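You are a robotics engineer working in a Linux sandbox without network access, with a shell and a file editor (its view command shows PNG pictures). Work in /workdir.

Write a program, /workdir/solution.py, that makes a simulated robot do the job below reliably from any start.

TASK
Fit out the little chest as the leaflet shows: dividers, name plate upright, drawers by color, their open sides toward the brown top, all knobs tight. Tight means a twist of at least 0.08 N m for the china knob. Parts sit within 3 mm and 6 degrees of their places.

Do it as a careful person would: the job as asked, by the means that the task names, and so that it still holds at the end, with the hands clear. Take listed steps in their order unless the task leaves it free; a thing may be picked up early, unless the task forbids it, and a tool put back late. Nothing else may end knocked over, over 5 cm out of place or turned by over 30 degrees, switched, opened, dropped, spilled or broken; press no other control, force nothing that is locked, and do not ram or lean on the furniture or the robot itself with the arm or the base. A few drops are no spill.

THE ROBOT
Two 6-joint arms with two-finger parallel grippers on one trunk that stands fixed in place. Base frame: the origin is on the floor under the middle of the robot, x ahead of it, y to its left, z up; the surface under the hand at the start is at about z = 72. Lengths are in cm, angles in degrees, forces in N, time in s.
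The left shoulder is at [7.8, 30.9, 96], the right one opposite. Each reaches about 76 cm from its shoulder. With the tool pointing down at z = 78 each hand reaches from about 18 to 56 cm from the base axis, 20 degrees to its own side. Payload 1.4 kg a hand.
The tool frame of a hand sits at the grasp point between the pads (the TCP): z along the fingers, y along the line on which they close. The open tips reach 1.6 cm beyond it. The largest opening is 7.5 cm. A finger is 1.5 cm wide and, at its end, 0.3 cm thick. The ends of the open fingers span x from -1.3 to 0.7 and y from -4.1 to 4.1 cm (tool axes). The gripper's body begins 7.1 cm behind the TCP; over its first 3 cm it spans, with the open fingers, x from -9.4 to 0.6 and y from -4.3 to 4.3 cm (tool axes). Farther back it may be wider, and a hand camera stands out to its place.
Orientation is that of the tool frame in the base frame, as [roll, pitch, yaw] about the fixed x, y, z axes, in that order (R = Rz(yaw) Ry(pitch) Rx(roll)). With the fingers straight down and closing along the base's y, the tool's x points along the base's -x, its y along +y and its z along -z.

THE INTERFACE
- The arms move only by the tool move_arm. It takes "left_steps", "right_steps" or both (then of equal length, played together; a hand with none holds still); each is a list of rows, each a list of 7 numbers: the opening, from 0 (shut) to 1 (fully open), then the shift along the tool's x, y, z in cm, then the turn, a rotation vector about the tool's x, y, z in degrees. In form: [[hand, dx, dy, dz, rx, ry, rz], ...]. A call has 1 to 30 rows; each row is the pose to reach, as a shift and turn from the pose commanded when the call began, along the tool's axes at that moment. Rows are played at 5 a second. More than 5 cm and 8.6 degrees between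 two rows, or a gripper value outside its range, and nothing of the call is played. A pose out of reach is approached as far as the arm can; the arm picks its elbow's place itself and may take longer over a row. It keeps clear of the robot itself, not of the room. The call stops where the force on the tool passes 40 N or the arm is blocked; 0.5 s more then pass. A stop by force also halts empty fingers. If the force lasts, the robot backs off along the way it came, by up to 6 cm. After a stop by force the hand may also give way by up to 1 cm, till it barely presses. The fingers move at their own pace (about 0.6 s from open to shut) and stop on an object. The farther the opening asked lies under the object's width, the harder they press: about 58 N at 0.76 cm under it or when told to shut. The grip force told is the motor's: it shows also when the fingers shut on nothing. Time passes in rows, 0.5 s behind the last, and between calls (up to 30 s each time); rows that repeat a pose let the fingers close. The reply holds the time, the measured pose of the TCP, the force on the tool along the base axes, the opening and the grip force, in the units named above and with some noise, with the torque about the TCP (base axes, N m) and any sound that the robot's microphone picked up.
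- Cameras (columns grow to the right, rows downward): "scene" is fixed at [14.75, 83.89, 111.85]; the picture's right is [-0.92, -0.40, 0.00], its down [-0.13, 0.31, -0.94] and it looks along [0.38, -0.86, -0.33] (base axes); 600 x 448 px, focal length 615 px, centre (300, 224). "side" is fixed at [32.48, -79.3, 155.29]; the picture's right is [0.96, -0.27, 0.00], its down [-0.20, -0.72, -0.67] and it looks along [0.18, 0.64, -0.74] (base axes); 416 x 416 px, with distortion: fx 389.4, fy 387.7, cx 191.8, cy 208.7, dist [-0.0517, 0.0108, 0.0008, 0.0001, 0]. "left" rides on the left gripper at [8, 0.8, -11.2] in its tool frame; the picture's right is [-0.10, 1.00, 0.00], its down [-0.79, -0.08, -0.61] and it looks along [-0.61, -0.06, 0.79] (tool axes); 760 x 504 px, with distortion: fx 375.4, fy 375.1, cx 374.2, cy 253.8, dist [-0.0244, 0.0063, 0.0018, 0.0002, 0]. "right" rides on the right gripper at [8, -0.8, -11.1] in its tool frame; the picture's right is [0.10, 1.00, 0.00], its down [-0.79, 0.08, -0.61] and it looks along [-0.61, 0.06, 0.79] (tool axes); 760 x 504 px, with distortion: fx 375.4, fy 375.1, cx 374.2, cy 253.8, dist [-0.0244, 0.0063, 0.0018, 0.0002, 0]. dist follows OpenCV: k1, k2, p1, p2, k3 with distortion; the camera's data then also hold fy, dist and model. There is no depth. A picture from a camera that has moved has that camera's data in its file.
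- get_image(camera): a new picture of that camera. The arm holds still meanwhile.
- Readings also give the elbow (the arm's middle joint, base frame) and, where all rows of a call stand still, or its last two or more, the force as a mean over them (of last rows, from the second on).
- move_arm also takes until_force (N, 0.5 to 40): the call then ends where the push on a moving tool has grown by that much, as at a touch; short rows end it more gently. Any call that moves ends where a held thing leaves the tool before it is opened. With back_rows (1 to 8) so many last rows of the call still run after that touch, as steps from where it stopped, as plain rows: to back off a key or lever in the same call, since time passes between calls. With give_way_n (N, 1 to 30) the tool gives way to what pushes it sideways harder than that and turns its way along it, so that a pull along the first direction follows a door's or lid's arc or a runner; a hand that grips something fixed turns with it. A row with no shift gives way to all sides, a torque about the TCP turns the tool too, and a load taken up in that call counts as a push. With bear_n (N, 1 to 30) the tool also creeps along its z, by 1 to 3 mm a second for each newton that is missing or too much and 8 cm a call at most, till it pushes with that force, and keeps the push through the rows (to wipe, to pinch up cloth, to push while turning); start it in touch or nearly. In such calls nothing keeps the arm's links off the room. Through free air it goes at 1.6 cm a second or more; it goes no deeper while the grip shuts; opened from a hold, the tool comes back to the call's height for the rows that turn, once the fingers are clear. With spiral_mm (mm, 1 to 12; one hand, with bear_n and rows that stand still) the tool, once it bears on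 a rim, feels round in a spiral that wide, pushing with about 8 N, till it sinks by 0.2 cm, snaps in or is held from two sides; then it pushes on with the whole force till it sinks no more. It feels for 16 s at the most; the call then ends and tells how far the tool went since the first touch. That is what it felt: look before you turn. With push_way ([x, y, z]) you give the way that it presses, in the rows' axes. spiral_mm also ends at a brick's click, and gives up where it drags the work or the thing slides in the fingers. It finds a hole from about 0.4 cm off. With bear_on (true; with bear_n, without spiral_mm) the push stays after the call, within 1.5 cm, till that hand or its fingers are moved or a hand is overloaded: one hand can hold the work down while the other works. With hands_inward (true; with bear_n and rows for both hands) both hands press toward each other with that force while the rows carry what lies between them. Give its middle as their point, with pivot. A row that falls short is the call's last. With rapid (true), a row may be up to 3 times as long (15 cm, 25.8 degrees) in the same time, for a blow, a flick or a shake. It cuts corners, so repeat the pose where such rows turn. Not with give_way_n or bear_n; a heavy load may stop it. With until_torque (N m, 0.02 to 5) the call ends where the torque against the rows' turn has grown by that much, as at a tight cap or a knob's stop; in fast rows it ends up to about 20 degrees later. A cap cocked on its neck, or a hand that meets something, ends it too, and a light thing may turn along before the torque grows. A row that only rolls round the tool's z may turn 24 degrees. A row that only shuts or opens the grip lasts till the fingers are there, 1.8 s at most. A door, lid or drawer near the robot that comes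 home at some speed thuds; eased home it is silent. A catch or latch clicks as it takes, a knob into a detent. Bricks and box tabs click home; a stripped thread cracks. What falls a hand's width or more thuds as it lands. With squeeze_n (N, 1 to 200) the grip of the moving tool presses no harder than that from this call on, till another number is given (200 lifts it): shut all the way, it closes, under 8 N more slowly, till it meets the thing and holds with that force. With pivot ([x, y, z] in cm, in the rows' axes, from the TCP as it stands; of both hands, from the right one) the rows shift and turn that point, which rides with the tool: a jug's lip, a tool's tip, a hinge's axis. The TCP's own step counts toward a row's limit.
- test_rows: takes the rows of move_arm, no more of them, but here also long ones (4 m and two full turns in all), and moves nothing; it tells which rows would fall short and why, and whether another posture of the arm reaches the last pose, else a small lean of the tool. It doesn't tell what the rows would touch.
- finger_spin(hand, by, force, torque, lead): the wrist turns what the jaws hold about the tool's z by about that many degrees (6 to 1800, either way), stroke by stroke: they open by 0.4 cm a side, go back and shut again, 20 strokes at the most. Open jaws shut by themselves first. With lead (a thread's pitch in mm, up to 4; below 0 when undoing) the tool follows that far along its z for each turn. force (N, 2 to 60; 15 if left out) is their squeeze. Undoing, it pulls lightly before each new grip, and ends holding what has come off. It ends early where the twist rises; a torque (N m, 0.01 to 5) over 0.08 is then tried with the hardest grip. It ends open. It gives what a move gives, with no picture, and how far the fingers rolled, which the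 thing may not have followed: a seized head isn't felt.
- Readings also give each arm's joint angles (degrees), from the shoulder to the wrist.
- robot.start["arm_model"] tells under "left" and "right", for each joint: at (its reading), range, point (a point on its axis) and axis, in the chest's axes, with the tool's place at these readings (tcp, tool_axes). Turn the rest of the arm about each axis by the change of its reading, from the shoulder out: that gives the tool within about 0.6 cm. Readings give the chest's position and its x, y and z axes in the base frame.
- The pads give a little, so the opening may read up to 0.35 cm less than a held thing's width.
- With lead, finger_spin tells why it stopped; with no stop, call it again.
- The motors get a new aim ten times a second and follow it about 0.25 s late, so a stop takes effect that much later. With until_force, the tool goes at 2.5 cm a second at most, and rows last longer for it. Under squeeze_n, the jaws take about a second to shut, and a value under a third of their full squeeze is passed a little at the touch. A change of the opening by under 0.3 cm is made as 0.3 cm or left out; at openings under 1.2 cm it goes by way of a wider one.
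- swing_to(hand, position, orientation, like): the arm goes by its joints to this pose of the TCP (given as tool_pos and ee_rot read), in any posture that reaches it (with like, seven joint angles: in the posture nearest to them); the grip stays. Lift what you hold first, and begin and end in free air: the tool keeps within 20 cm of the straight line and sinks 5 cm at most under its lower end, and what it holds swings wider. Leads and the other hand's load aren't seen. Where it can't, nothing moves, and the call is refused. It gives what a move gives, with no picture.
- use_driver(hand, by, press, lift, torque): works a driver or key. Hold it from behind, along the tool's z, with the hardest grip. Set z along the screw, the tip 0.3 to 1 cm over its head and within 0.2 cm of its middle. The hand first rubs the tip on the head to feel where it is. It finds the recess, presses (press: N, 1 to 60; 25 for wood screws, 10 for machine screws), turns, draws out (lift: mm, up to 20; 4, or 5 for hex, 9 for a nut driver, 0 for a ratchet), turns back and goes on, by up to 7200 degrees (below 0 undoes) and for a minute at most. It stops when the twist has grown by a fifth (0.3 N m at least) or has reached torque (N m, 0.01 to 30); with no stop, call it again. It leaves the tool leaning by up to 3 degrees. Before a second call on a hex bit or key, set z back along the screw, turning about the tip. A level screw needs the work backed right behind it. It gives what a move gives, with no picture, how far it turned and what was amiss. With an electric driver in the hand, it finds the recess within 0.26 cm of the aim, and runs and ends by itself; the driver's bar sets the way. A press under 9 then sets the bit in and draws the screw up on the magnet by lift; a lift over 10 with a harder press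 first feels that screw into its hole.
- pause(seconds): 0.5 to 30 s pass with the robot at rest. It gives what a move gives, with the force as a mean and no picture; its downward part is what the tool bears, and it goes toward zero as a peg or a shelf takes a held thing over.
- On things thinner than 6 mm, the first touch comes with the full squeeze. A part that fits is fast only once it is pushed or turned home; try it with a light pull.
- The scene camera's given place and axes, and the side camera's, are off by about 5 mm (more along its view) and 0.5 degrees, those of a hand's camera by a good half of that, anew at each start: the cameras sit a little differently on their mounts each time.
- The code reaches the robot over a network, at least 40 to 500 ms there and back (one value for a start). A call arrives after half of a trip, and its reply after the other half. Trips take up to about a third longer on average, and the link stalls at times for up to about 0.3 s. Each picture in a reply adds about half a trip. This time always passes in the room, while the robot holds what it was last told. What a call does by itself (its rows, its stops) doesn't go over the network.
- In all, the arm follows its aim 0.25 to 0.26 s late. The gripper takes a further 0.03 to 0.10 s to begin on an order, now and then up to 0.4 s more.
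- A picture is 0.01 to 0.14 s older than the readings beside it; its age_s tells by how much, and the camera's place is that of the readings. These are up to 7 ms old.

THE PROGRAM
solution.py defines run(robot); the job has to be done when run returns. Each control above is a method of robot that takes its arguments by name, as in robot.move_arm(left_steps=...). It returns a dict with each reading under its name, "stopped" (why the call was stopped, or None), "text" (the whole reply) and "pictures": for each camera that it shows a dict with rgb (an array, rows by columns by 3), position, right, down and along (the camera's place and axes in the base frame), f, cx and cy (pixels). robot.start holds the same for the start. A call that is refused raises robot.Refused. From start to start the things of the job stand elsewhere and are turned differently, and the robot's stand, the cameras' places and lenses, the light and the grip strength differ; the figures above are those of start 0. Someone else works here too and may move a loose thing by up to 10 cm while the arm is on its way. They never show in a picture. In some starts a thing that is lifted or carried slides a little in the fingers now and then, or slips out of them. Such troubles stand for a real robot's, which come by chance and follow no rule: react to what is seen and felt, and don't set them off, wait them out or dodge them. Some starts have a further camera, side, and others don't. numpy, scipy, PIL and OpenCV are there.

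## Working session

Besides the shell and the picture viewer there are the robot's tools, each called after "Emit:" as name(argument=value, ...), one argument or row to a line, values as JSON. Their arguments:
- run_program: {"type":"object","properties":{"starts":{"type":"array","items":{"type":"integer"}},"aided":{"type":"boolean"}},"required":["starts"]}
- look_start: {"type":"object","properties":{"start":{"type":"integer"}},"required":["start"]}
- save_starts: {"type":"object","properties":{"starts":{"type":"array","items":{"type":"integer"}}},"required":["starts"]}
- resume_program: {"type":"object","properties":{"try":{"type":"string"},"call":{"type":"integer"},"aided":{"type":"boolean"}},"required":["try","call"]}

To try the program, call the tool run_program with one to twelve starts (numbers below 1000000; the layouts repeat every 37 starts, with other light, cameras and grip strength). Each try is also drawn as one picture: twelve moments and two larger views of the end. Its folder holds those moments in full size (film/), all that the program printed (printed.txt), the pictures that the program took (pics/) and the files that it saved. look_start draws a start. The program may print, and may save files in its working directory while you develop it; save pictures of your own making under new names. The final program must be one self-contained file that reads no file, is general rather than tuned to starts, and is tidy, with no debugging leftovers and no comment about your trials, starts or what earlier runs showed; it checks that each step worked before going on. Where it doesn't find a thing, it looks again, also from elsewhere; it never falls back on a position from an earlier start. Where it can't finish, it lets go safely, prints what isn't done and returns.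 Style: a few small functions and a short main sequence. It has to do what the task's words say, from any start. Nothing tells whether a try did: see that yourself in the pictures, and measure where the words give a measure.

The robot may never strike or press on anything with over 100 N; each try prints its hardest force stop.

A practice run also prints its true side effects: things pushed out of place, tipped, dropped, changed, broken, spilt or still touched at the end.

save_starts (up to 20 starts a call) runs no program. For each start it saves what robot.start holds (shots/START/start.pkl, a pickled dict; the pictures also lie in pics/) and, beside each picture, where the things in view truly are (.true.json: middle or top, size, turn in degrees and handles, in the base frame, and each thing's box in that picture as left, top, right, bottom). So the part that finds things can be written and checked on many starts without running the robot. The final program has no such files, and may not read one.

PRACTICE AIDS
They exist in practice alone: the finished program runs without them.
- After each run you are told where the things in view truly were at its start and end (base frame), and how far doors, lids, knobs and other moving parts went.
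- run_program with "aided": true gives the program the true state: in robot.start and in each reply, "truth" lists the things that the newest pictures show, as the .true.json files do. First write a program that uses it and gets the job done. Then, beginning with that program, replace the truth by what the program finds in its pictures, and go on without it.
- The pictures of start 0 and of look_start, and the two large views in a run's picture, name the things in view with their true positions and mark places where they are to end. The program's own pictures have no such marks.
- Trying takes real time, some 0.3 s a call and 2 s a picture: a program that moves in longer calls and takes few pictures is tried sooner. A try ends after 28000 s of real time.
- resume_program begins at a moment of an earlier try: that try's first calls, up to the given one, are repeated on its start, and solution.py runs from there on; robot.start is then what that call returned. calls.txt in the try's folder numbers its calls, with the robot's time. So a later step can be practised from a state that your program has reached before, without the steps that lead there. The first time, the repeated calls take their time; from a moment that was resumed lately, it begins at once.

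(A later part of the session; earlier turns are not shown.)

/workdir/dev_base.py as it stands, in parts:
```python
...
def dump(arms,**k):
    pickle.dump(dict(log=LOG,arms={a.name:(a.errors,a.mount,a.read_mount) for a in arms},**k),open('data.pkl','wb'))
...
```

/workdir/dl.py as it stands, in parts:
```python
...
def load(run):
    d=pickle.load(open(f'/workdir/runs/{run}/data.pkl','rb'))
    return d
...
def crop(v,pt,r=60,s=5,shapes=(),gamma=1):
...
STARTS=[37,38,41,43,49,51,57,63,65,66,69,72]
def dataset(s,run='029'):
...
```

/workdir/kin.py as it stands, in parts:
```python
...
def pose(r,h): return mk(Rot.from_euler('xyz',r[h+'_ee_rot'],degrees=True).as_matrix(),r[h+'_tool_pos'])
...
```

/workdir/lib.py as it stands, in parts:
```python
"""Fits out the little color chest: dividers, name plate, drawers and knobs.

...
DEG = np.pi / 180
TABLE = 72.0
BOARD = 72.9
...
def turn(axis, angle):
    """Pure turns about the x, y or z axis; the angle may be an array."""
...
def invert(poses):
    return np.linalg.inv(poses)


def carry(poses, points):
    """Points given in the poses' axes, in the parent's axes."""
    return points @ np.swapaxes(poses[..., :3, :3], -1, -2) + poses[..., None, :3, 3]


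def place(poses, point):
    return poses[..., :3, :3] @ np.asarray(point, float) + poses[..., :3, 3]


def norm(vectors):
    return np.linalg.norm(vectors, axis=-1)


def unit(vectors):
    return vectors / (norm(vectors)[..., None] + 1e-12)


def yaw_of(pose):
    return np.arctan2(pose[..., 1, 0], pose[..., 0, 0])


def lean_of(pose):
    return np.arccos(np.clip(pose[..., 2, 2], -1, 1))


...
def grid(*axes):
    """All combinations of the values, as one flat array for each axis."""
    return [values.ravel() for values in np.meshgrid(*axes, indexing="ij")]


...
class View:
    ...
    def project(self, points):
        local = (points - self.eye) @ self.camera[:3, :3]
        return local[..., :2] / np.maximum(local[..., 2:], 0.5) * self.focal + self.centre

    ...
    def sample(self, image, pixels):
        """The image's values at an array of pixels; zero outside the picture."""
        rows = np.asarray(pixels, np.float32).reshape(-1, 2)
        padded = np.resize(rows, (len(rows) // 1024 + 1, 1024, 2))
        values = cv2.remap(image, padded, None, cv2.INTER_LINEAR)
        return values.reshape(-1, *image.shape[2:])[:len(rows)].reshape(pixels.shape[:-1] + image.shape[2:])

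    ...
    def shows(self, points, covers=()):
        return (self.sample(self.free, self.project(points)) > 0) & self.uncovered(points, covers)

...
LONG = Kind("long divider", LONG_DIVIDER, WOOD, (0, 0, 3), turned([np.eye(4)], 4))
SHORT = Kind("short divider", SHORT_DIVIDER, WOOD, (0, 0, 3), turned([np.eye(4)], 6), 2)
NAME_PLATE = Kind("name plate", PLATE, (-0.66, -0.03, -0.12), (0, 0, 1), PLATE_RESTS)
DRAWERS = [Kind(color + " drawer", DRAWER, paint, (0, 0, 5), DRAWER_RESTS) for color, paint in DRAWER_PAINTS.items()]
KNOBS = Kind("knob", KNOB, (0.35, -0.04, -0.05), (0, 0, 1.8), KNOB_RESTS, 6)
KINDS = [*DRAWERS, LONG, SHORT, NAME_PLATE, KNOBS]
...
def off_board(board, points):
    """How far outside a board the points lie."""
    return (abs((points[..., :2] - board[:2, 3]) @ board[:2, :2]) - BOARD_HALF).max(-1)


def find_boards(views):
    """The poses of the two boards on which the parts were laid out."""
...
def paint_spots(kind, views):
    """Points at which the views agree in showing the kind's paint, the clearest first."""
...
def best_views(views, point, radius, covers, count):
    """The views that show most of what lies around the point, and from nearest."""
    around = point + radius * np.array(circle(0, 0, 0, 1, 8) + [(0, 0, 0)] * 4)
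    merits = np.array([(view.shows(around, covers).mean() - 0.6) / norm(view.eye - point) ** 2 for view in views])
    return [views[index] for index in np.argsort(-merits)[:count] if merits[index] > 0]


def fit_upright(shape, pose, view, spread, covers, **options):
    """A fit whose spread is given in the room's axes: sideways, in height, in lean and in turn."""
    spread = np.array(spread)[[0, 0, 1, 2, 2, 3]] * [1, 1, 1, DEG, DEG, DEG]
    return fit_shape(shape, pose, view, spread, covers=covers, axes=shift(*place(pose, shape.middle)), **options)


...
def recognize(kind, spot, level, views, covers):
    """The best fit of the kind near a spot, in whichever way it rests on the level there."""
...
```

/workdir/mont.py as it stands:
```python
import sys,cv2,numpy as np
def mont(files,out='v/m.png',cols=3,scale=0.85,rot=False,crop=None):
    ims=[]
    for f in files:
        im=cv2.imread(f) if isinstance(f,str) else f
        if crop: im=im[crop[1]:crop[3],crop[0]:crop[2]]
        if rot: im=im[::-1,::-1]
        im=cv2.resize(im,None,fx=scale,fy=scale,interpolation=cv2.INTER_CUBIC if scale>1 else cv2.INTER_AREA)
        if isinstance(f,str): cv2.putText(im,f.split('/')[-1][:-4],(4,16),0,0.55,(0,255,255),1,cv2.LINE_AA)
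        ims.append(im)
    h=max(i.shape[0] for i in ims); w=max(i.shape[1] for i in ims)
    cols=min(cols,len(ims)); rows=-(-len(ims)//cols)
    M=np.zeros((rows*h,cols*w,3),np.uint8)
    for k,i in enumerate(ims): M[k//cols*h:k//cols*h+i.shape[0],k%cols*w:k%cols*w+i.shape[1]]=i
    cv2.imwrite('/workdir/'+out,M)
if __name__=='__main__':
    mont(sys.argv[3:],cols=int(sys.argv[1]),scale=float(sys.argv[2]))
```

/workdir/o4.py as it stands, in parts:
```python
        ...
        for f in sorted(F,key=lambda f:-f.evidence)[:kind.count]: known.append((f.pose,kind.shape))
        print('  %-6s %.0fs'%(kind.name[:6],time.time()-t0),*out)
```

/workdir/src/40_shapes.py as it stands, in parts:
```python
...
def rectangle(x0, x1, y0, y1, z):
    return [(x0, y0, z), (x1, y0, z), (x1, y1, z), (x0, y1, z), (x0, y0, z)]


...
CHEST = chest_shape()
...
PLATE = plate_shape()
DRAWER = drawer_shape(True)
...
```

View /workdir/v/m.png

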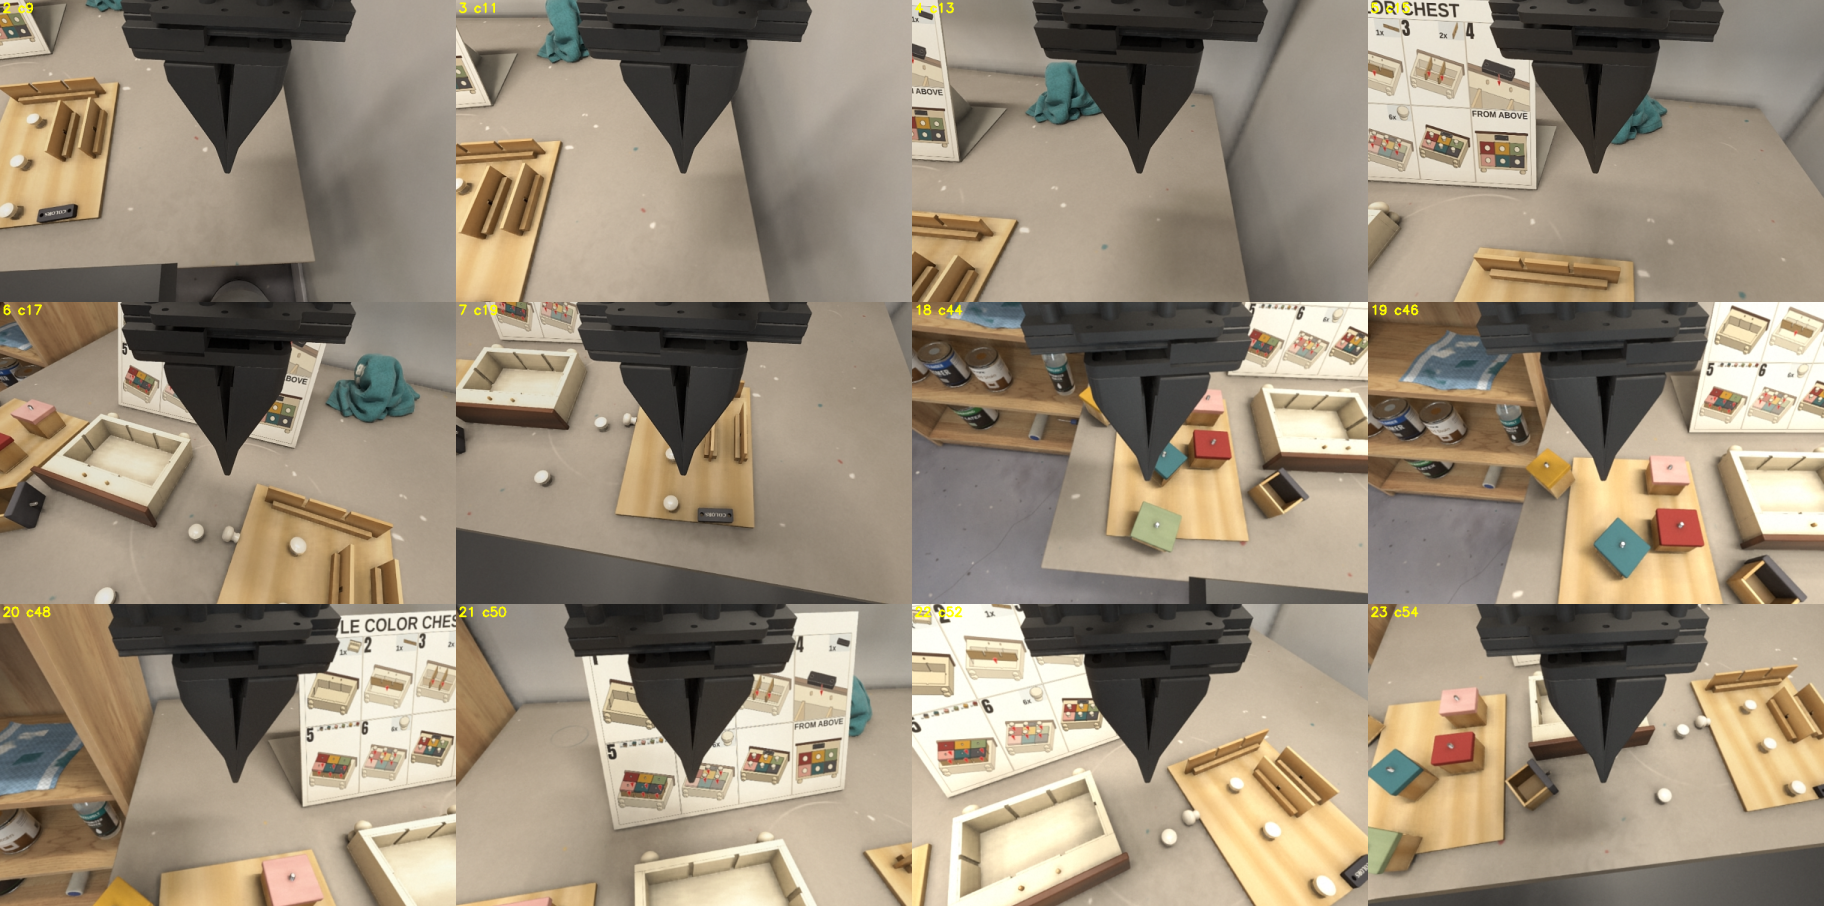

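```bash
cd /workdir && cat > o5.py <<'E'
from dl import *
import time,sys
def level(B,p): return BOARD if min(off_board(b,p) for b in B)<0 else TABLE
def outside(pose,shape,p):
    l=carry(invert(pose),np.atleast_2d(p)); return np.maximum(shape.boxes[:,0].min(0)-l,l-shape.boxes[:,1].max(0)).max(-1)
for s in eval(sys.argv[1]):
    d,V=dataset(s); t0=time.time(); B=find_boards(V); chest=d['chest']; known=[(chest,CHEST)]
    hull=cv2.convexHull(np.vstack([carry(b,np.array(rectangle(-14,14,-11,11,0)))[:,:2] for b in B]).astype(np.float32))
    print('start',s,'hull dist',sorted(round(-cv2.pointPolygonTest(hull,tuple(t['centre'][:2]),True),1) for t in d['truth'])[-3:])
    for kind in KINDS:
        t0=time.time()
        S=[p for p in paint_spots(kind,V) if cv2.pointPolygonTest(hull,tuple(p[:2]),True)>-12]
        T=[t for t in d['truth'] if kind.name.split()[0] in t['name'].replace('name plate','name')]
        out=[];F=[];n=0
        for p in S:
            if any(outside(q,sh,[*p[:2],q[2,3]+1]).min()<(.5 if sh is not CHEST else 1.0) for q,sh in known+[(f.pose,kind.shape) for f in F if f.quality>.7 and f.evidence>60]): continue
            covers=[(q,sh.boxes) for q,sh in known]
            vs=best_views(V,p,min(kind.shape.radius,4),covers,4); f=recognize(kind,p,level(B,p),vs,covers); n+=1
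            m=place(f.pose,kind.shape.middle); t=min(T,key=lambda t:norm(m[:2]-t['centre'][:2])); e=norm(m[:2]-t['centre'][:2])
            if any(outside(q,sh,m).min()<.6 for q,sh in known): out.append('x')
            else:
              F.append(f)
              out.append(('[q%.2f e%d n%d d%.1f l%d/%d]'%(f.quality,f.evidence,f.count,e,lean_of(f.pose)/DEG,t['tilt']) if e<2 else '%.2f/%d'%(f.quality,f.evidence)))
            if n>=kind.count+8 or (kind in DRAWERS[:5] and n>=2): break
        k=0
        for f in sorted(F,key=lambda f:-f.evidence):
            if k<kind.count and not any(outside(q,sh,place(f.pose,kind.shape.middle)).min()<.6 for q,sh in known): known.append((f.pose,kind.shape)); k+=1
        print('  %-6s %.0fs'%(kind.name[:6],time.time()-t0),*out,flush=True)
E
export OMP_NUM_THREADS=1 OPENBLAS_NUM_THREADS=1
(python -W ignore o5.py "[37,38,41,43,49,51]" > v/a.txt 2>&1 &) ; python -W ignore o5.py "[57,63,65,66,69,72]" > v/b.txt 2>&1; sleep 15; cat v/a.txt v/b.txt
```

```text
start 37 hull dist [2.8, 4.8, 5.3]
  red dr 1s [q0.95 e223 n408 d0.1 l0/0]
  yellow 2s [q0.89 e189 n389 d0.2 l0/0] 0.37/-10
  green  2s [q0.81 e153 n381 d0.2 l15/17] 0.56/70
  pink d 2s [q0.86 e192 n428 d0.2 l0/0] [q0.62 e82 n390 d0.3 l4/0]
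  teal d 2s [q0.85 e212 n478 d0.3 l1/0] 0.54/56
  grey d 7s [q0.90 e201 n410 d0.1 l1/0] 0.29/-37 0.44/5 0.56/69 0.21/-80 0.19/-101 0.19/-88 x 0.14/-92
  long d 8s [q0.74 e229 n677 d0.4 l12/0] [q0.77 e272 n740 d0.3 l11/0] x [q0.92 e292 n567 d0.2 l4/0] [q0.57 e78 n584 d1.9 l5/0] 0.34/-41 0.24/-59 0.36/-26 0.39/-12
  short  7s x x [q0.84 e209 n485 d0.1 l2/0] x [q0.55 e62 n455 d0.3 l1/0] [q0.69 e133 n474 d0.5 l1/0] x x 0.36/-19 0.50/40
  name p 7s [q0.93 e66 n128 d0.3 l2/0] 0.94/98 0.50/7 0.47/16 0.26/-34 0.27/-32 0.34/-15 0.43/6 0.32/-9
  knob   7s [q0.80 e60 n157 d0.3 l4/0] [q0.85 e87 n198 d0.1 l0/0] [q0.78 e48 n129 d0.2 l2/0] [q0.84 e66 n154 d0.2 l1/0] [q0.73 e48 n150 d0.2 l0/0] 0.73/45 0.35/-5 0.36/-3 0.39/-1 0.44/4 0.31/-9 0.23/-6 0.29/-11 0.71/4
start 38 hull dist [-0.4, 2.1, 2.2]
  red dr 2s [q0.78 e181 n488 d0.2 l0/0] 0.74/162
  yellow 1s [q0.80 e137 n356 d0.3 l11/12]
  green  2s [q0.78 e166 n444 d0.3 l0/0] [q0.44 e13 n452 d0.5 l89/0]
  pink d 1s [q0.82 e200 n488 d0.2 l0/0]
  teal d 1s [q0.79 e172 n448 d0.1 l0/0]
  grey d 6s [q0.93 e263 n506 d0.2 l0/0] 0.32/-26 0.34/-16 0.25/-76 0.34/-3 0.37/-12 0.23/-76 0.23/-75 0.38/-4
  long d 8s [q0.71 e265 n879 d0.3 l0/0] [q0.79 e334 n893 d0.3 l1/0] 0.36/-42 0.42/9 0.35/-40 [q0.79 e261 n688 d0.2 l0/0] 0.29/-33 x x
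  short  6s x x x 0.47/27 [q0.82 e184 n453 d0.3 l1/0] [q0.80 e198 n502 d0.4 l1/0] 0.40/0 0.35/-16 x x
  name p 6s [q0.93 e90 n173 d0.3 l10/11] 0.80/59 0.40/0 0.44/5 0.38/-2 0.34/-18 0.54/13 0.39/-2 0.34/-5
  knob   8s [q0.78 e58 n156 d0.3 l2/0] [q0.67 e39 n154 d0.3 l0/0] 0.85/66 [q0.83 e90 n214 d0.2 l2/0] [q0.85 e98 n219 d0.1 l1/0] [q0.73 e55 n167 d0.1 l178/180] 0.39/-1 0.50/10 0.17/-12 0.35/-6 0.27/-18 0.27/-8 0.29/-13 0.39/-1
start 41 hull dist [-0.6, -0.1, 3.1]
  red dr 1s [q0.90 e281 n563 d0.1 l0/0]
  yellow 1s [q0.92 e178 n345 d0.2 l7/9]
  green  2s [q0.89 e180 n379 d0.3 l1/0] 0.40/-4
  pink d 1s [q0.84 e192 n443 d0.1 l0/0]
  teal d 2s [q0.89 e137 n292 d0.3 l0/0] 0.38/-8
  grey d 6s 0.26/-19 0.22/-79 0.26/-54 0.37/-11 0.40/0 0.37/-10 0.21/-47 0.34/-13 [q0.73 e222 n687 d0.5 l86/87]
  long d 5s [q0.90 e414 n844 d0.1 l2/0] [q0.84 e346 n832 d0.2 l1/0] [q0.92 e331 n650 d0.4 l0/0] [q0.88 e327 n714 d0.4 l1/0] 0.35/-40 x
  short  2s x [q0.89 e231 n474 d0.3 l1/0] [q0.81 e187 n466 d0.4 l0/0]
  name p 6s 0.40/0 0.40/0 0.36/-3 [q0.82 e74 n182 d0.2 l1/0] 0.70/10 0.39/-4 0.67/48 0.31/-17 0.36/-7
  knob   8s [q0.84 e73 n168 d0.4 l72/74] 0.83/62 [q0.79 e54 n145 d0.2 l1/0] [q0.74 e49 n148 d0.5 l1/0] [q0.81 e75 n189 d0.1 l0/0] [q0.79 e77 n198 d0.1 l1/0] 0.34/-5 0.42/1 0.39/0 0.40/0 0.29/-15 0.32/-16 0.39/0 0.70/8
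start 43 hull dist [0.6, 3.9, 4.6]
  red dr 2s [q0.82 e201 n484 d0.3 l0/0] 0.74/98
  yellow 2s [q0.86 e124 n272 d0.2 l1/0] [q0.49 e21 n278 d1.7 l16/0]
  green  2s [q0.79 e180 n470 d0.2 l1/0] 0.41/0
  pink d 2s [q0.82 e181 n436 d0.4 l18/19] 0.52/39
  teal d 1s [q0.88 e205 n434 d0.2 l0/0]
  grey d 5s [q0.86 e294 n645 d0.1 l0/0] 0.36/-19 0.35/-5 0.50/36 0.32/-26 [q0.50 e35 n396 d0.7 l86/0] x
  long d 8s [q0.87 e337 n718 d0.6 l5/0] 0.32/-38 0.42/5 [q0.87 e334 n717 d0.7 l5/0] 0.38/-10 [q0.54 e70 n558 d0.3 l1/0] 0.60/142 0.50/82 0.44/15
  short  6s x 0.40/-2 0.28/-50 [q0.80 e178 n456 d0.6 l1/0] x x [q0.73 e134 n431 d0.2 l1/0] 0.61/91 0.34/-24 0.58/80
  name p 6s [q0.69 e71 n252 d0.4 l7/17] 0.79/55 0.68/36 0.39/-1 0.38/-1 0.29/-21 0.46/8 0.60/29 0.32/-23
  knob   7s [q0.76 e52 n149 d0.4 l1/0] 0.78/57 [q0.73 e36 n117 d0.3 l3/0] [q0.72 e47 n152 d0.1 l5/0] [q0.83 e87 n205 d0.1 l1/0] [q0.66 e41 n165 d0.2 l4/0] 0.38/-1 0.23/-20 0.28/-14 0.20/-21 0.25/-20 0.13/-22 0.37/-4 0.37/0
start 49 hull dist [2.5, 6.4, 6.7]
  red dr 1s [q0.90 e263 n530 d0.2 l0/0]
  yellow 2s [q0.64 e89 n379 d0.6 l87/87] 0.47/25
  green  2s [q0.73 e116 n360 d0.1 l12/14] 0.45/19
  pink d 2s [q0.80 e199 n512 d0.2 l0/0] 0.48/32
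  teal d 1s [q0.87 e200 n429 d0.3 l0/0]
  grey d 6s [q0.84 e169 n395 d0.3 l10/12] 0.33/-8 0.38/-7 [q0.82 e151 n369 d0.4 l10/12] 0.24/-24 x 0.29/-34 0.31/-36 0.30/-40
  long d 4s [q0.86 e384 n863 d0.4 l0/0] [q0.80 e277 n713 d0.4 l1/0] [q0.67 e178 n719 d0.3 l1/0] [q0.65 e152 n659 d2.0 l26/0]
  short  2s [q0.83 e210 n501 d0.4 l3/0] [q0.67 e139 n533 d0.1 l1/0] [q0.71 e144 n481 d0.5 l5/0]
  name p 5s 0.21/-4 0.38/-2 0.36/-2 [q0.86 e112 n251 d0.3 l2/0] 0.36/-4 0.19/-12 0.31/-10 0.31/-16 0.67/62
  knob   7s 0.92/69 [q0.79 e77 n197 d0.2 l1/0] [q0.73 e45 n139 d0.4 l0/0] [q0.85 e68 n155 d0.3 l3/0] 0.47/6 [q0.76 e72 n207 d0.2 l8/0] [q0.85 e76 n174 d0.1 l177/180] 0.48/7 0.44/4 0.41/1 0.19/-24 0.39/-1 0.33/-11 0.39/-2
start 51 hull dist [-2.6, 3.5, 6.8]
  red dr 2s [q0.87 e232 n506 d0.3 l0/0] 0.44/12
  yellow 2s [q0.82 e160 n389 d0.1 l0/0] 0.57/56
  green  2s [q0.69 e96 n352 d0.4 l4/0] [q0.70 e98 n352 d0.4 l4/0]
  pink d 2s 0.57/33 [q0.73 e150 n465 d0.5 l86/87]
  teal d 1s [q0.82 e159 n396 d0.1 l1/0]
  grey d 6s [q0.83 e221 n521 d0.2 l0/0] 0.39/-7 0.27/-23 0.29/-25 0.26/-58 0.39/-3 0.50/32 0.44/16 0.22/-89
  long d 7s [q0.91 e407 n812 d0.3 l1/0] [q0.86 e314 n695 d0.2 l1/0] 0.40/-1 [q0.83 e341 n813 d0.4 l3/0] [q0.90 e348 n698 d0.4 l2/0] 0.37/-31 0.28/-98 0.43/5
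  short  5s x x [q0.74 e177 n541 d0.5 l3/0] [q0.67 e116 n466 d0.3 l6/0] [q0.86 e245 n537 d0.3 l0/0] 0.43/4 x
  name p 6s [q0.97 e119 n213 d0.5 l1/0] 0.83/82 0.62/38 0.38/-2 0.49/19 0.29/-8 0.32/-7 0.33/-15 0.31/-20
  knob   7s 0.75/49 [q0.76 e58 n165 d0.0 l2/0] [q0.65 e34 n137 d0.4 l1/0] [q0.75 e43 n130 d0.4 l0/0] [q0.81 e69 n172 d0.2 l1/0] 0.36/-5 [q0.72 e51 n167 d0.2 l179/180] 0.45/4 0.32/-9 0.30/-16 0.39/-1 0.28/-20 0.39/-1 x
start 57 hull dist [-0.6, 0.6, 3.2]
  red dr 1s [q0.87 e214 n468 d0.1 l0/0]
  yellow 2s [q0.87 e141 n312 d0.2 l0/0] 0.36/-8
  green  2s [q0.90 e209 n424 d0.3 l0/0] 0.28/-40
  pink d 2s [q0.89 e174 n358 d0.0 l0/0] 0.61/75
  teal d 1s [q0.92 e178 n345 d0.1 l0/0]
  grey d 7s [q0.92 e288 n565 d0.0 l0/0] 0.40/-3 x 0.32/-30 0.56/39 0.58/57 0.26/-62 0.25/-84 0.22/-70
  long d 7s [q0.77 e244 n666 d0.6 l5/0] [q0.88 e322 n684 d0.3 l5/0] [q0.89 e330 n684 d0.3 l5/0] 0.36/-6 0.35/-23 0.41/-2 0.44/16 0.37/-12
  short  5s 0.45/3 [q0.84 e198 n453 d0.3 l1/0] [q0.81 e145 n360 d0.2 l2/0] x 0.34/-16 x 0.32/-29 0.25/-30
  name p 7s [q0.95 e117 n217 d0.5 l17/19] 0.92/84 0.85/47 0.85/63 0.44/7 0.37/-3 0.14/-66 0.26/-34 0.41/0
  knob   8s [q0.81 e75 n187 d0.1 l0/0] [q0.83 e57 n135 d0.2 l2/0] [q0.84 e72 n166 d0.2 l2/0] [q0.79 e56 n149 d0.2 l4/0] 0.83/62 [q0.80 e52 n131 d0.2 l1/0] 0.47/4 0.49/6 0.48/5 0.25/-17 0.37/-1 0.36/-5 0.33/-4 0.38/-2
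start 63 hull dist [-2.2, -0.6, 4.0]
  red dr 2s [q0.85 e224 n507 d0.4 l0/0] 0.87/224
  yellow 1s [q0.83 e173 n412 d0.3 l0/0]
  green  2s [q0.85 e162 n375 d0.3 l0/0] 0.38/-9
  pink d 2s [q0.82 e234 n568 d0.1 l1/0] 0.42/6
  teal d 1s
  grey d 5s [q0.87 e285 n608 d0.0 l0/0] 0.87/30 0.30/-36 x 0.31/-31 0.53/22 0.69/14 0.24/-49 x
  long d 7s [q0.88 e372 n787 d0.4 l0/0] [q0.90 e339 n682 d0.2 l1/0] [q0.90 e267 n544 d0.1 l1/0] 0.32/-66 0.27/-106 0.38/-21 0.40/-6 0.31/-48 0.34/-32
  short  7s x x [q0.85 e208 n470 d0.2 l2/0] 0.42/7 [q0.82 e203 n492 d0.2 l2/0] 0.40/-3 0.43/6 [q0.81 e210 n517 d0.3 l1/0] 0.37/-12 0.38/-7
  name p 5s 0.65/11 0.43/2 0.48/10 0.44/3 0.41/1 0.53/30 [q0.94 e123 n233 d0.2 l0/0] 0.61/42 0.33/-14
  knob   7s [q0.80 e49 n124 d0.3 l8/0] [q0.69 e40 n141 d0.2 l2/0] 0.77/51 [q0.74 e72 n216 d0.1 l2/0] [q0.79 e80 n208 d0.1 l6/0] 0.51/10 [q0.77 e45 n126 d0.3 l4/0] [q0.92 e70 n136 d0.2 l69/70] 0.35/-6 0.24/-17 0.18/-20 0.32/-10 0.22/-21 0.28/-15
start 65 hull dist [1.7, 1.9, 9.5]
  red dr 2s [q0.82 e231 n563 d0.3 l0/0] 0.89/209
  yellow 2s [q0.87 e193 n414 d0.3 l0/0] 0.47/24
  green  2s [q0.86 e186 n419 d0.1 l14/17] 0.52/48
  pink d 2s [q0.68 e125 n460 d0.6 l88/87] 0.50/34
  teal d 1s [q0.81 e179 n445 d0.2 l1/0]
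  grey d 6s [q0.90 e225 n456 d0.2 l12/13] 0.35/-10 0.27/-43 0.26/-38 0.49/34 0.45/18 0.43/5 0.26/-48 0.48/28
  long d 7s [q0.70 e250 n839 d0.3 l13/0] [q0.85 e366 n817 d0.5 l0/0] [q0.67 e207 n834 d0.2 l10/0] 0.37/-27 [q0.61 e120 n625 d0.4 l1/0] x x x
  short  4s [q0.81 e191 n485 d0.2 l3/0] [q0.67 e118 n459 d0.4 l5/0] [q0.75 e163 n469 d0.6 l4/0] x 0.29/-54 0.33/-14
  name p 6s [q0.82 e73 n179 d0.5 l1/0] 0.38/-3 0.89/75 0.42/2 0.60/36 0.45/5 0.37/-5 0.39/-3 0.42/1
  knob   8s [q0.57 e22 n147 d0.5 l4/0] 0.71/43 [q0.56 e23 n153 d0.3 l5/0] [q0.66 e36 n147 d0.3 l4/0] [q0.76 e51 n148 d0.2 l0/0] [q0.63 e40 n180 d0.2 l1/0] 0.40/0 0.31/-8 0.39/-1 0.24/-16 0.30/-9 0.37/-3 0.24/-10 0.27/-12
start 66 hull dist [1.3, 2.4, 4.3]
  red dr 1s [q0.85 e192 n431 d0.3 l0/0]
  yellow 2s [q0.88 e206 n434 d0.3 l0/0] 0.56/52
  green  2s [q0.86 e187 n418 d0.1 l21/24] 0.57/56
  pink d 2s [q0.84 e218 n504 d0.1 l0/0] 0.55/52
  teal d 2s [q0.89 e222 n458 d0.3 l0/0] 0.56/53
  grey d 5s [q0.86 e211 n473 d0.1 l2/0] 0.72/15 0.44/4 0.88/20 0.29/-20 0.30/-43 0.89/30 0.36/-10 0.50/37
  long d 7s [q0.88 e437 n922 d0.2 l0/0] [q0.88 e438 n922 d0.2 l0/0] 0.38/-15 [q0.92 e280 n551 d0.2 l1/0] 0.35/-42 [q0.90 e217 n435 d0.3 l3/0] x 0.47/35 x
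  short  6s x [q0.86 e202 n445 d0.3 l1/0] [q0.78 e166 n443 d0.4 l5/0] x 0.40/0 0.43/12 0.41/-1 x 0.32/-26 0.36/-15
  name p 5s 0.35/-7 0.81/62 [q0.98 e132 n231 d0.3 l1/0] 0.05/-15 0.36/-7 0.52/7 0.56/26 0.43/2 0.41/1
  knob   7s 0.81/53 [q0.78 e68 n180 d0.2 l0/0] [q0.75 e60 n174 d0.2 l1/0] [q0.77 e51 n142 d0.2 l0/0] [q0.79 e88 n230 d0.2 l2/0] [q0.79 e83 n220 d0.2 l2/0] 0.47/7 0.46/4 0.44/4 0.35/-7 0.29/-10 0.26/-21 0.50/9 0.23/-3
start 69 hull dist [1.2, 1.8, 5.0]
  red dr 1s [q0.92 e214 n415 d0.3 l0/0]
  yellow 1s [q0.92 e232 n448 d0.3 l0/0]
  green  2s [q0.83 e187 n451 d0.4 l86/87] 0.48/24
  pink d 2s [q0.79 e176 n462 d0.4 l10/10] 0.52/54
  teal d 1s [q0.91 e215 n424 d0.3 l0/0]
  grey d 7s [q0.91 e240 n489 d0.4 l13/13] 0.35/-24 0.33/-20 0.55/43 0.24/-88 0.56/46 0.33/-21 0.34/-17 0.17/-97
  long d 7s [q0.90 e383 n773 d0.3 l1/0] [q0.74 e273 n837 d0.1 l16/0] 0.39/-17 0.40/-6 x x 0.37/-24 0.38/-15 0.26/-67
  short  6s x x [q0.78 e164 n444 d0.4 l1/0] x 0.28/-38 0.39/-8 0.40/-5 x 0.29/-40 0.74/49
  name p 6s [q0.93 e133 n254 d0.3 l15/14] 0.94/54 0.31/-27 0.27/-22 0.97/78 0.45/7 0.36/-6 0.52/15 0.36/-8
  knob   7s 0.80/55 [q0.79 e60 n155 d0.1 l0/0] [q0.87 e78 n171 d0.3 l72/73] [q0.82 e70 n167 d0.2 l0/0] [q0.78 e59 n159 d0.2 l0/0] [q0.89 e69 n142 d0.3 l4/0] 0.53/3 x 0.31/-6 0.49/6 x 0.38/-2 0.32/-6 0.35/-6
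start 72 hull dist [1.1, 2.7, 5.7]
  red dr 2s [q0.88 e216 n454 d0.2 l0/0] 0.84/196
  yellow 2s [q0.66 e84 n330 d0.2 l85/87] 0.48/28
  green  2s [q0.87 e223 n480 d0.3 l0/0] 0.47/26
  pink d 2s [q0.88 e168 n357 d0.1 l0/0] 0.52/47
  teal d 2s [q0.89 e207 n431 d0.2 l2/0] x
  grey d 6s [q0.88 e207 n439 d0.4 l13/13] 0.38/-6 0.42/4 0.38/-4 0.39/-6 0.50/35 0.28/-44 0.46/24 0.23/-76
  long d 7s [q0.83 e311 n741 d0.6 l3/0] [q0.70 e221 n765 d0.2 l11/0] 0.33/-18 [q0.90 e362 n730 d0.6 l3/0] [q0.72 e228 n730 d0.5 l12/0] x x 0.54/64 0.57/20
  short  6s x 0.59/84 x [q0.84 e209 n501 d0.4 l2/0] [q0.68 e141 n522 d0.4 l3/0] x 0.61/58 0.58/58 0.26/-57 0.71/24
  name p 5s [q0.93 e113 n214 d0.2 l12/13] 0.58/24 0.59/33 0.53/14 0.70/51 0.47/7 0.53/14 0.35/-15 0.85/87
  knob   7s [q0.76 e49 n147 d0.3 l1/0] 0.78/56 [q0.80 e51 n133 d0.2 l1/0] [q0.77 e59 n161 d0.1 l2/0] 0.40/0 0.19/-20 [q0.77 e69 n190 d0.2 l1/0] 0.45/5 0.49/7 [q0.77 e49 n137 d0.2 l2/0] 0.18/-17 0.35/-6 0.14/-28 0.28/-14
```

```bash
cd /workdir && cat > o6.py <<'E'
from dl import *
from mont import mont
ims=[]
for s in [37,57,69,72]:
    d,V=dataset(s); B=find_boards(V); kind=NAME_PLATE
    hull=cv2.convexHull(np.vstack([carry(b,np.array(rectangle(-14,14,-11,11,0)))[:,:2] for b in B]).astype(np.float32))
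    known=[(d['chest'],CHEST.boxes)]
    n=0
    for p in [p for p in paint_spots(kind,V) if cv2.pointPolygonTest(hull,tuple(p[:2]),True)>-12][:12]:
        vs=best_views(V,p,3,known,4); f=recognize(kind,p,BOARD if min(off_board(b,p) for b in B)<0 else TABLE,vs,known)
        if f.quality>.78:
            print(s,p,f.quality,f.count,len(vs),lean_of(f.pose)/DEG,f.pose[:3,3],cv2.pointPolygonTest(hull,tuple(p[:2]),True))
            ims+=[crop(v,f.pose[:3,3],45,2,[(PLATE,f.pose)]) for v in (vs*4)[:4]]
mont(ims,cols=8,scale=1)
E
python -W ignore o6.py
```

```text
37 [ 50.  -52.   74.7] 0.7989604507017333 171.58632966205963 4 1.680042893497223 [ 51.5  -52.85  72.37] -4.015169014523467
37 [77.   4.5 77.7] 0.9385301350086055 187.3913848115519 4 36.56169859848107 [74.18  5.48 72.09] -9.85449709351549
57 [ 41.  -30.5  73.5] 0.9483343401457425 217.7334089387988 4 17.566345921247613 [ 41.85 -31.15  72.91] -1.558720974327126
57 [83.  -1.5 77.7] 0.9178311439324366 169.19556317442542 4 29.36202375243213 [80.14 -1.01 71.94] -11.608647201035485
57 [81.5 19.  77.7] 0.8548846976101933 107.95964851626245 4 32.86684534956445 [78.89 19.91 72.28] -9.713548308089061
57 [ 82.  -12.5  77.7] 0.8473372324735499 144.6650527887474 4 33.13540035388548 [ 80.28 -12.83  72.05] -10.820987203593855
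69 [ 33.  -39.   73.5] 0.9337076989240847 254.24101963210626 4 15.22573150563549 [ 33.17 -38.64  72.43] -1.7337044507903472
69 [70.5 17.5 77.7] 0.8015410262092365 128.28611103796334 4 35.43639334505636 [67.96 17.68 72.16] -8.474625833343294
69 [73.  18.5 76.2] 0.9301589375717095 155.47121829264984 4 37.0136933943691 [68.48 16.09 72.03] -10.942384351567064
72 [ 41.5 -36.   73.5] 0.9340182849508987 214.84240544427138 4 12.553050197534876 [ 41.95 -35.19  72.21] -2.006229935771244
72 [ 74.5 -12.5  77.7] 0.854501933051483 196.50797721173316 4 25.254466604698077 [ 72.95 -12.84  72.06] -8.423022853331808
```

View /workdir/v/m.png

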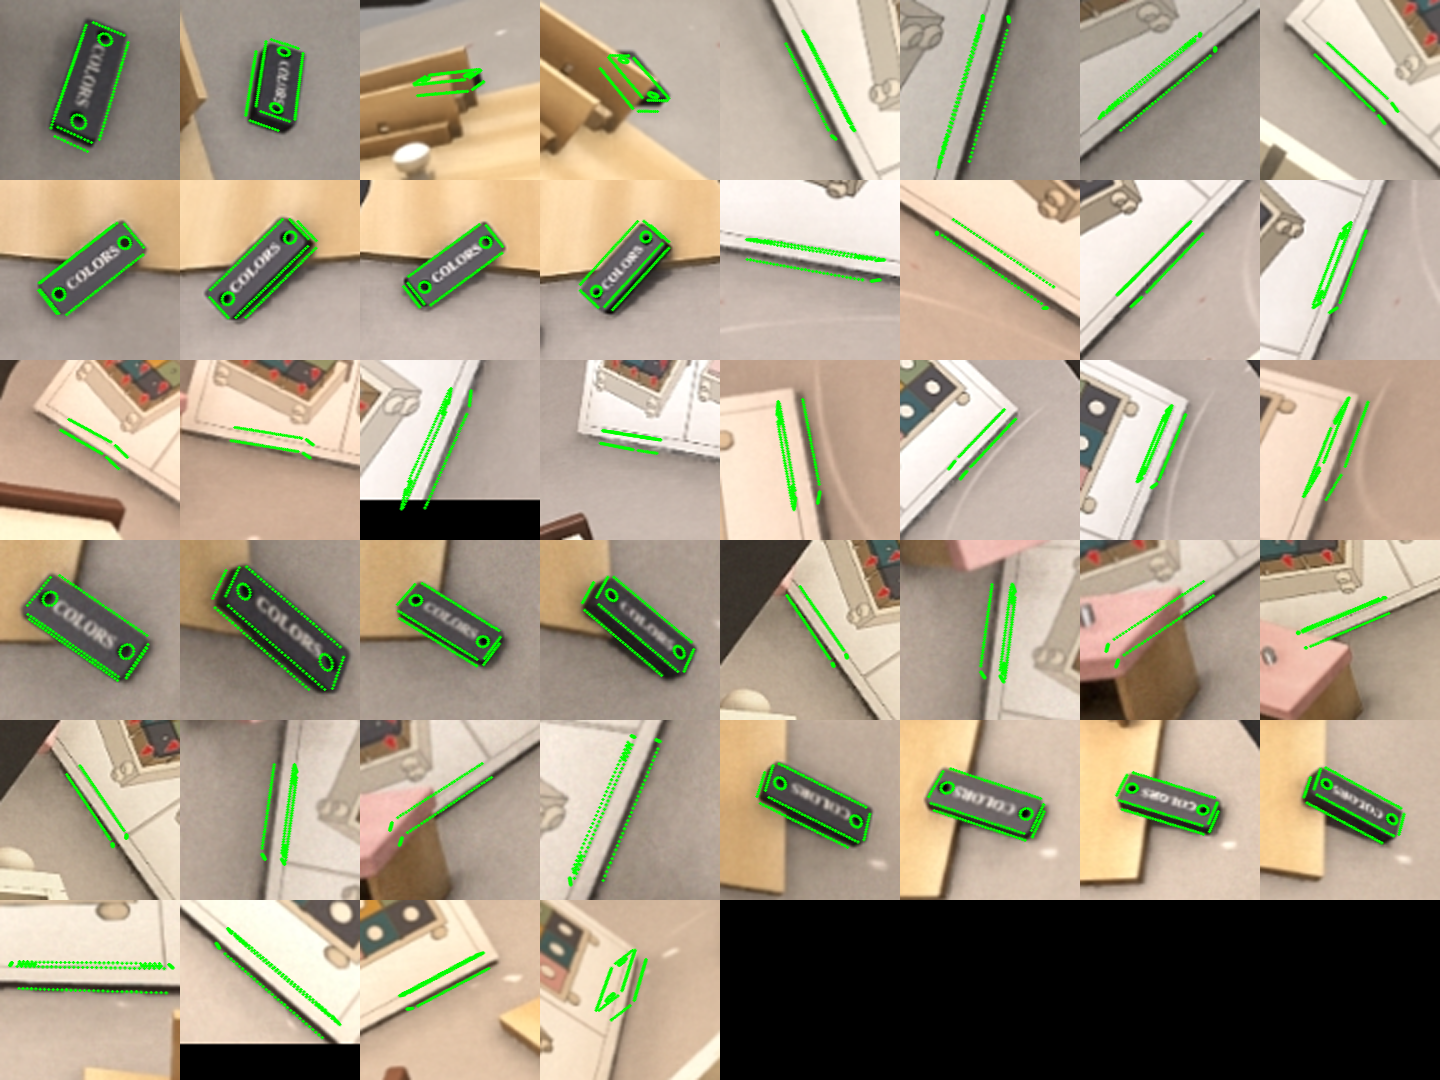

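```bash
cd /workdir && cat > o7.py <<'E'
from dl import *
import sys
def level(B,p): return BOARD if min(off_board(b,p) for b in B)<0 else TABLE
out={}
for s in eval(sys.argv[1]):
    d,V=dataset(s); B=find_boards(V); known=[(d['chest'],CHEST.boxes)]; R=[]
    for kind in DRAWERS+[NAME_PLATE,LONG,SHORT,KNOBS]:
        for t in [t for t in d['truth'] if kind.name.split()[0] in t['name']]:
            p=np.array(t['centre'])+[0,0,2*(kind in DRAWERS and t['tilt']<40)]
            best=None
            for dx,dy in ([(0,0)] if t['tilt']<40 or kind is KNOBS else [(2,0),(-2,0),(0,2),(0,-2)]):
                q=p+[dx,dy,0]; vs=best_views(V,q,min(kind.shape.radius,4),known,4); f=recognize(kind,q,level(B,q),vs,known)
                if best is None or f.evidence>best.evidence: best=f
            R.append((kind.name,best.pose,best.quality,t))
    pickle.dump((B,R),open(f'v/gt{s}.pkl','wb'))
E
export OMP_NUM_THREADS=1 OPENBLAS_NUM_THREADS=1
(python -W ignore o7.py "[37,38,41,43,49,51]" &) ; python -W ignore o7.py "[57,63,65,66,69,72]"; sleep 8
cat > o8.py <<'E'
from dl import *
from mont import mont
K={k.name:k for k in KINDS}; ims=[]; rows=[]
for s in STARTS:
    d,V=dataset(s); B,R=pickle.load(open(f'v/gt{s}.pkl','rb'))
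    cov=[(d['chest'],CHEST.boxes)]+[(p,K[n].shape.boxes) for n,p,q,t in R]
    for n,pose,q,t in R:
        if 'drawer' not in n or t['tilt']>40: continue
        if np.cos(yaw_of(pose)-t['yaw']*DEG)<0: pose=pose@turn('z',np.pi)
        for sign in (1,-1):
            x,z=grid(np.linspace(-1.6,1.6,7),np.linspace(1.8,3.8,6)); P=carry(pose,np.c_[x,0*x+sign*2.22,z])
            for v in V:
                e=place(invert(pose),v.eye)-[0,sign*2.2,2.5]; ok=v.shows(P,cov)
                if ok.mean()>.5 and unit(e)[1]*sign>.3 and norm(e)<40:
                    c=np.median(v.sample(v.colors,v.project(P[ok])),0); rows.append((s,sign,unit(e)[1]*sign,norm(e),*c))
rows=np.array(rows); np.save('v/rows.npy',rows)
for s in STARTS:
    for sign in (1,-1):
        r=rows[(rows[:,0]==s)&(rows[:,1]==sign)]; print(s,sign,len(r),np.percentile(r[:,4],[0,10,50,90,100]) if len(r) else '',np.median(r[:,5:],0) if len(r) else '')
E
python -W ignore o8.py
```

```text
37 1 2 [-1.08 -1.07 -1.05 -1.02 -1.02] [0.16 0.36]
37 -1 6 [-0.56 -0.53 -0.49 -0.44 -0.42] [0.2  0.44]
38 1 6 [-1.58 -1.48 -1.17 -1.05 -0.99] [0.17 0.4 ]
38 -1 11 [-0.98 -0.62 -0.55 -0.42 -0.39] [0.2  0.43]
41 1 1 [-1.79 -1.79 -1.79 -1.79 -1.79] [0.34 0.66]
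41 -1 6 [-0.64 -0.63 -0.54 -0.49 -0.47] [0.24 0.5 ]
43 1 3 [-1.24 -1.2  -1.04 -0.92 -0.89] [0.16 0.41]
43 -1 6 [-0.69 -0.49 -0.22 -0.12 -0.08] [0.15 0.39]
49 1 2 [-1.6  -1.56 -1.41 -1.26 -1.22] [0.19 0.4 ]
49 -1 3 [-0.61 -0.59 -0.52 -0.44 -0.42] [0.25 0.46]
51 1 0  
51 -1 5 [-0.99 -0.81 -0.53 -0.44 -0.4 ] [0.22 0.48]
57 1 7 [-2.01 -1.98 -1.61 -1.11 -1.09] [0.17 0.38]
57 -1 5 [-0.58 -0.55 -0.49 -0.39 -0.36] [0.18 0.4 ]
63 1 7 [-2.11 -1.9  -1.38 -0.95 -0.8 ] [0.17 0.35]
63 -1 2 [-0.64 -0.64 -0.63 -0.61 -0.61] [0.25 0.5 ]
65 1 3 [-1.79 -1.76 -1.66 -1.51 -1.48] [0.17 0.41]
65 -1 4 [-0.97 -0.92 -0.78 -0.58 -0.5 ] [0.19 0.42]
66 1 3 [-1.48 -1.38 -1.01 -0.99 -0.98] [0.13 0.3 ]
66 -1 3 [-0.37 -0.36 -0.35 -0.34 -0.34] [0.15 0.34]
69 1 6 [-1.32 -1.29 -1.11 -1.   -0.97] [0.18 0.4 ]
69 -1 2 [-0.79 -0.74 -0.56 -0.37 -0.33] [0.22 0.48]
72 1 2 [-1.8  -1.79 -1.74 -1.69 -1.68] [0.18 0.41]
72 -1 4 [-0.84 -0.79 -0.63 -0.55 -0.53] [0.23 0.48]
```

```bash
cd /workdir && cat > o8.py <<'E'
from dl import *
from mont import mont
K={k.name:k for k in KINDS}; ims={1:[],-1:[]}; rows=[]
for s in STARTS:
    d,V=dataset(s); B,R=pickle.load(open(f'v/gt{s}.pkl','rb'))
    cov=[(d['chest'],CHEST.boxes)]+[(p,K[n].shape.boxes) for n,p,q,t in R]
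    for n,pose,q,t in R:
        if 'drawer' not in n or t['tilt']>40: continue
        if np.cos(yaw_of(pose)-t['yaw']*DEG)<0: pose=pose@turn('z',np.pi)
        for sign in (1,-1):
            x,z=grid(np.linspace(-1.6,1.6,7),np.linspace(.8,3.8,6)); P=carry(pose,np.c_[x,0*x+sign*2.22,z])
            for v in V:
                e=place(invert(pose),v.eye)-[0,sign*2.2,2.5]; ok=v.shows(P,cov)
                if ok.mean()>.5 and unit(e)[1]*sign>.3 and norm(e)<40:
                    f=fit_upright(DRAWER,pose,v,(.4,.3,4,4),[c for c in cov if norm(c[0][:3,3]-pose[:3,3])>.1])
                    z2,x2=np.meshgrid(np.linspace(5.5,-.5,96),np.linspace(-3,3,96),indexing='ij')
                    im=v.sample(v.rgb,v.project(carry(f.pose,np.stack([x2,0*x2+sign*2.2,z2],-1)))).clip(0,255).astype(np.uint8)[:,:,::-1].copy()
                    cv2.putText(im,'%.1f'%(unit(e)[1]*sign),(0,10),0,.4,(0,255,0)); ims[sign].append(im)
mont(ims[1][:45]+[0*im]*(45-len(ims[1][:45]))+ims[-1][:60],cols=15,scale=1)
E
python -W ignore o8.py
```

```text
(no output)
```

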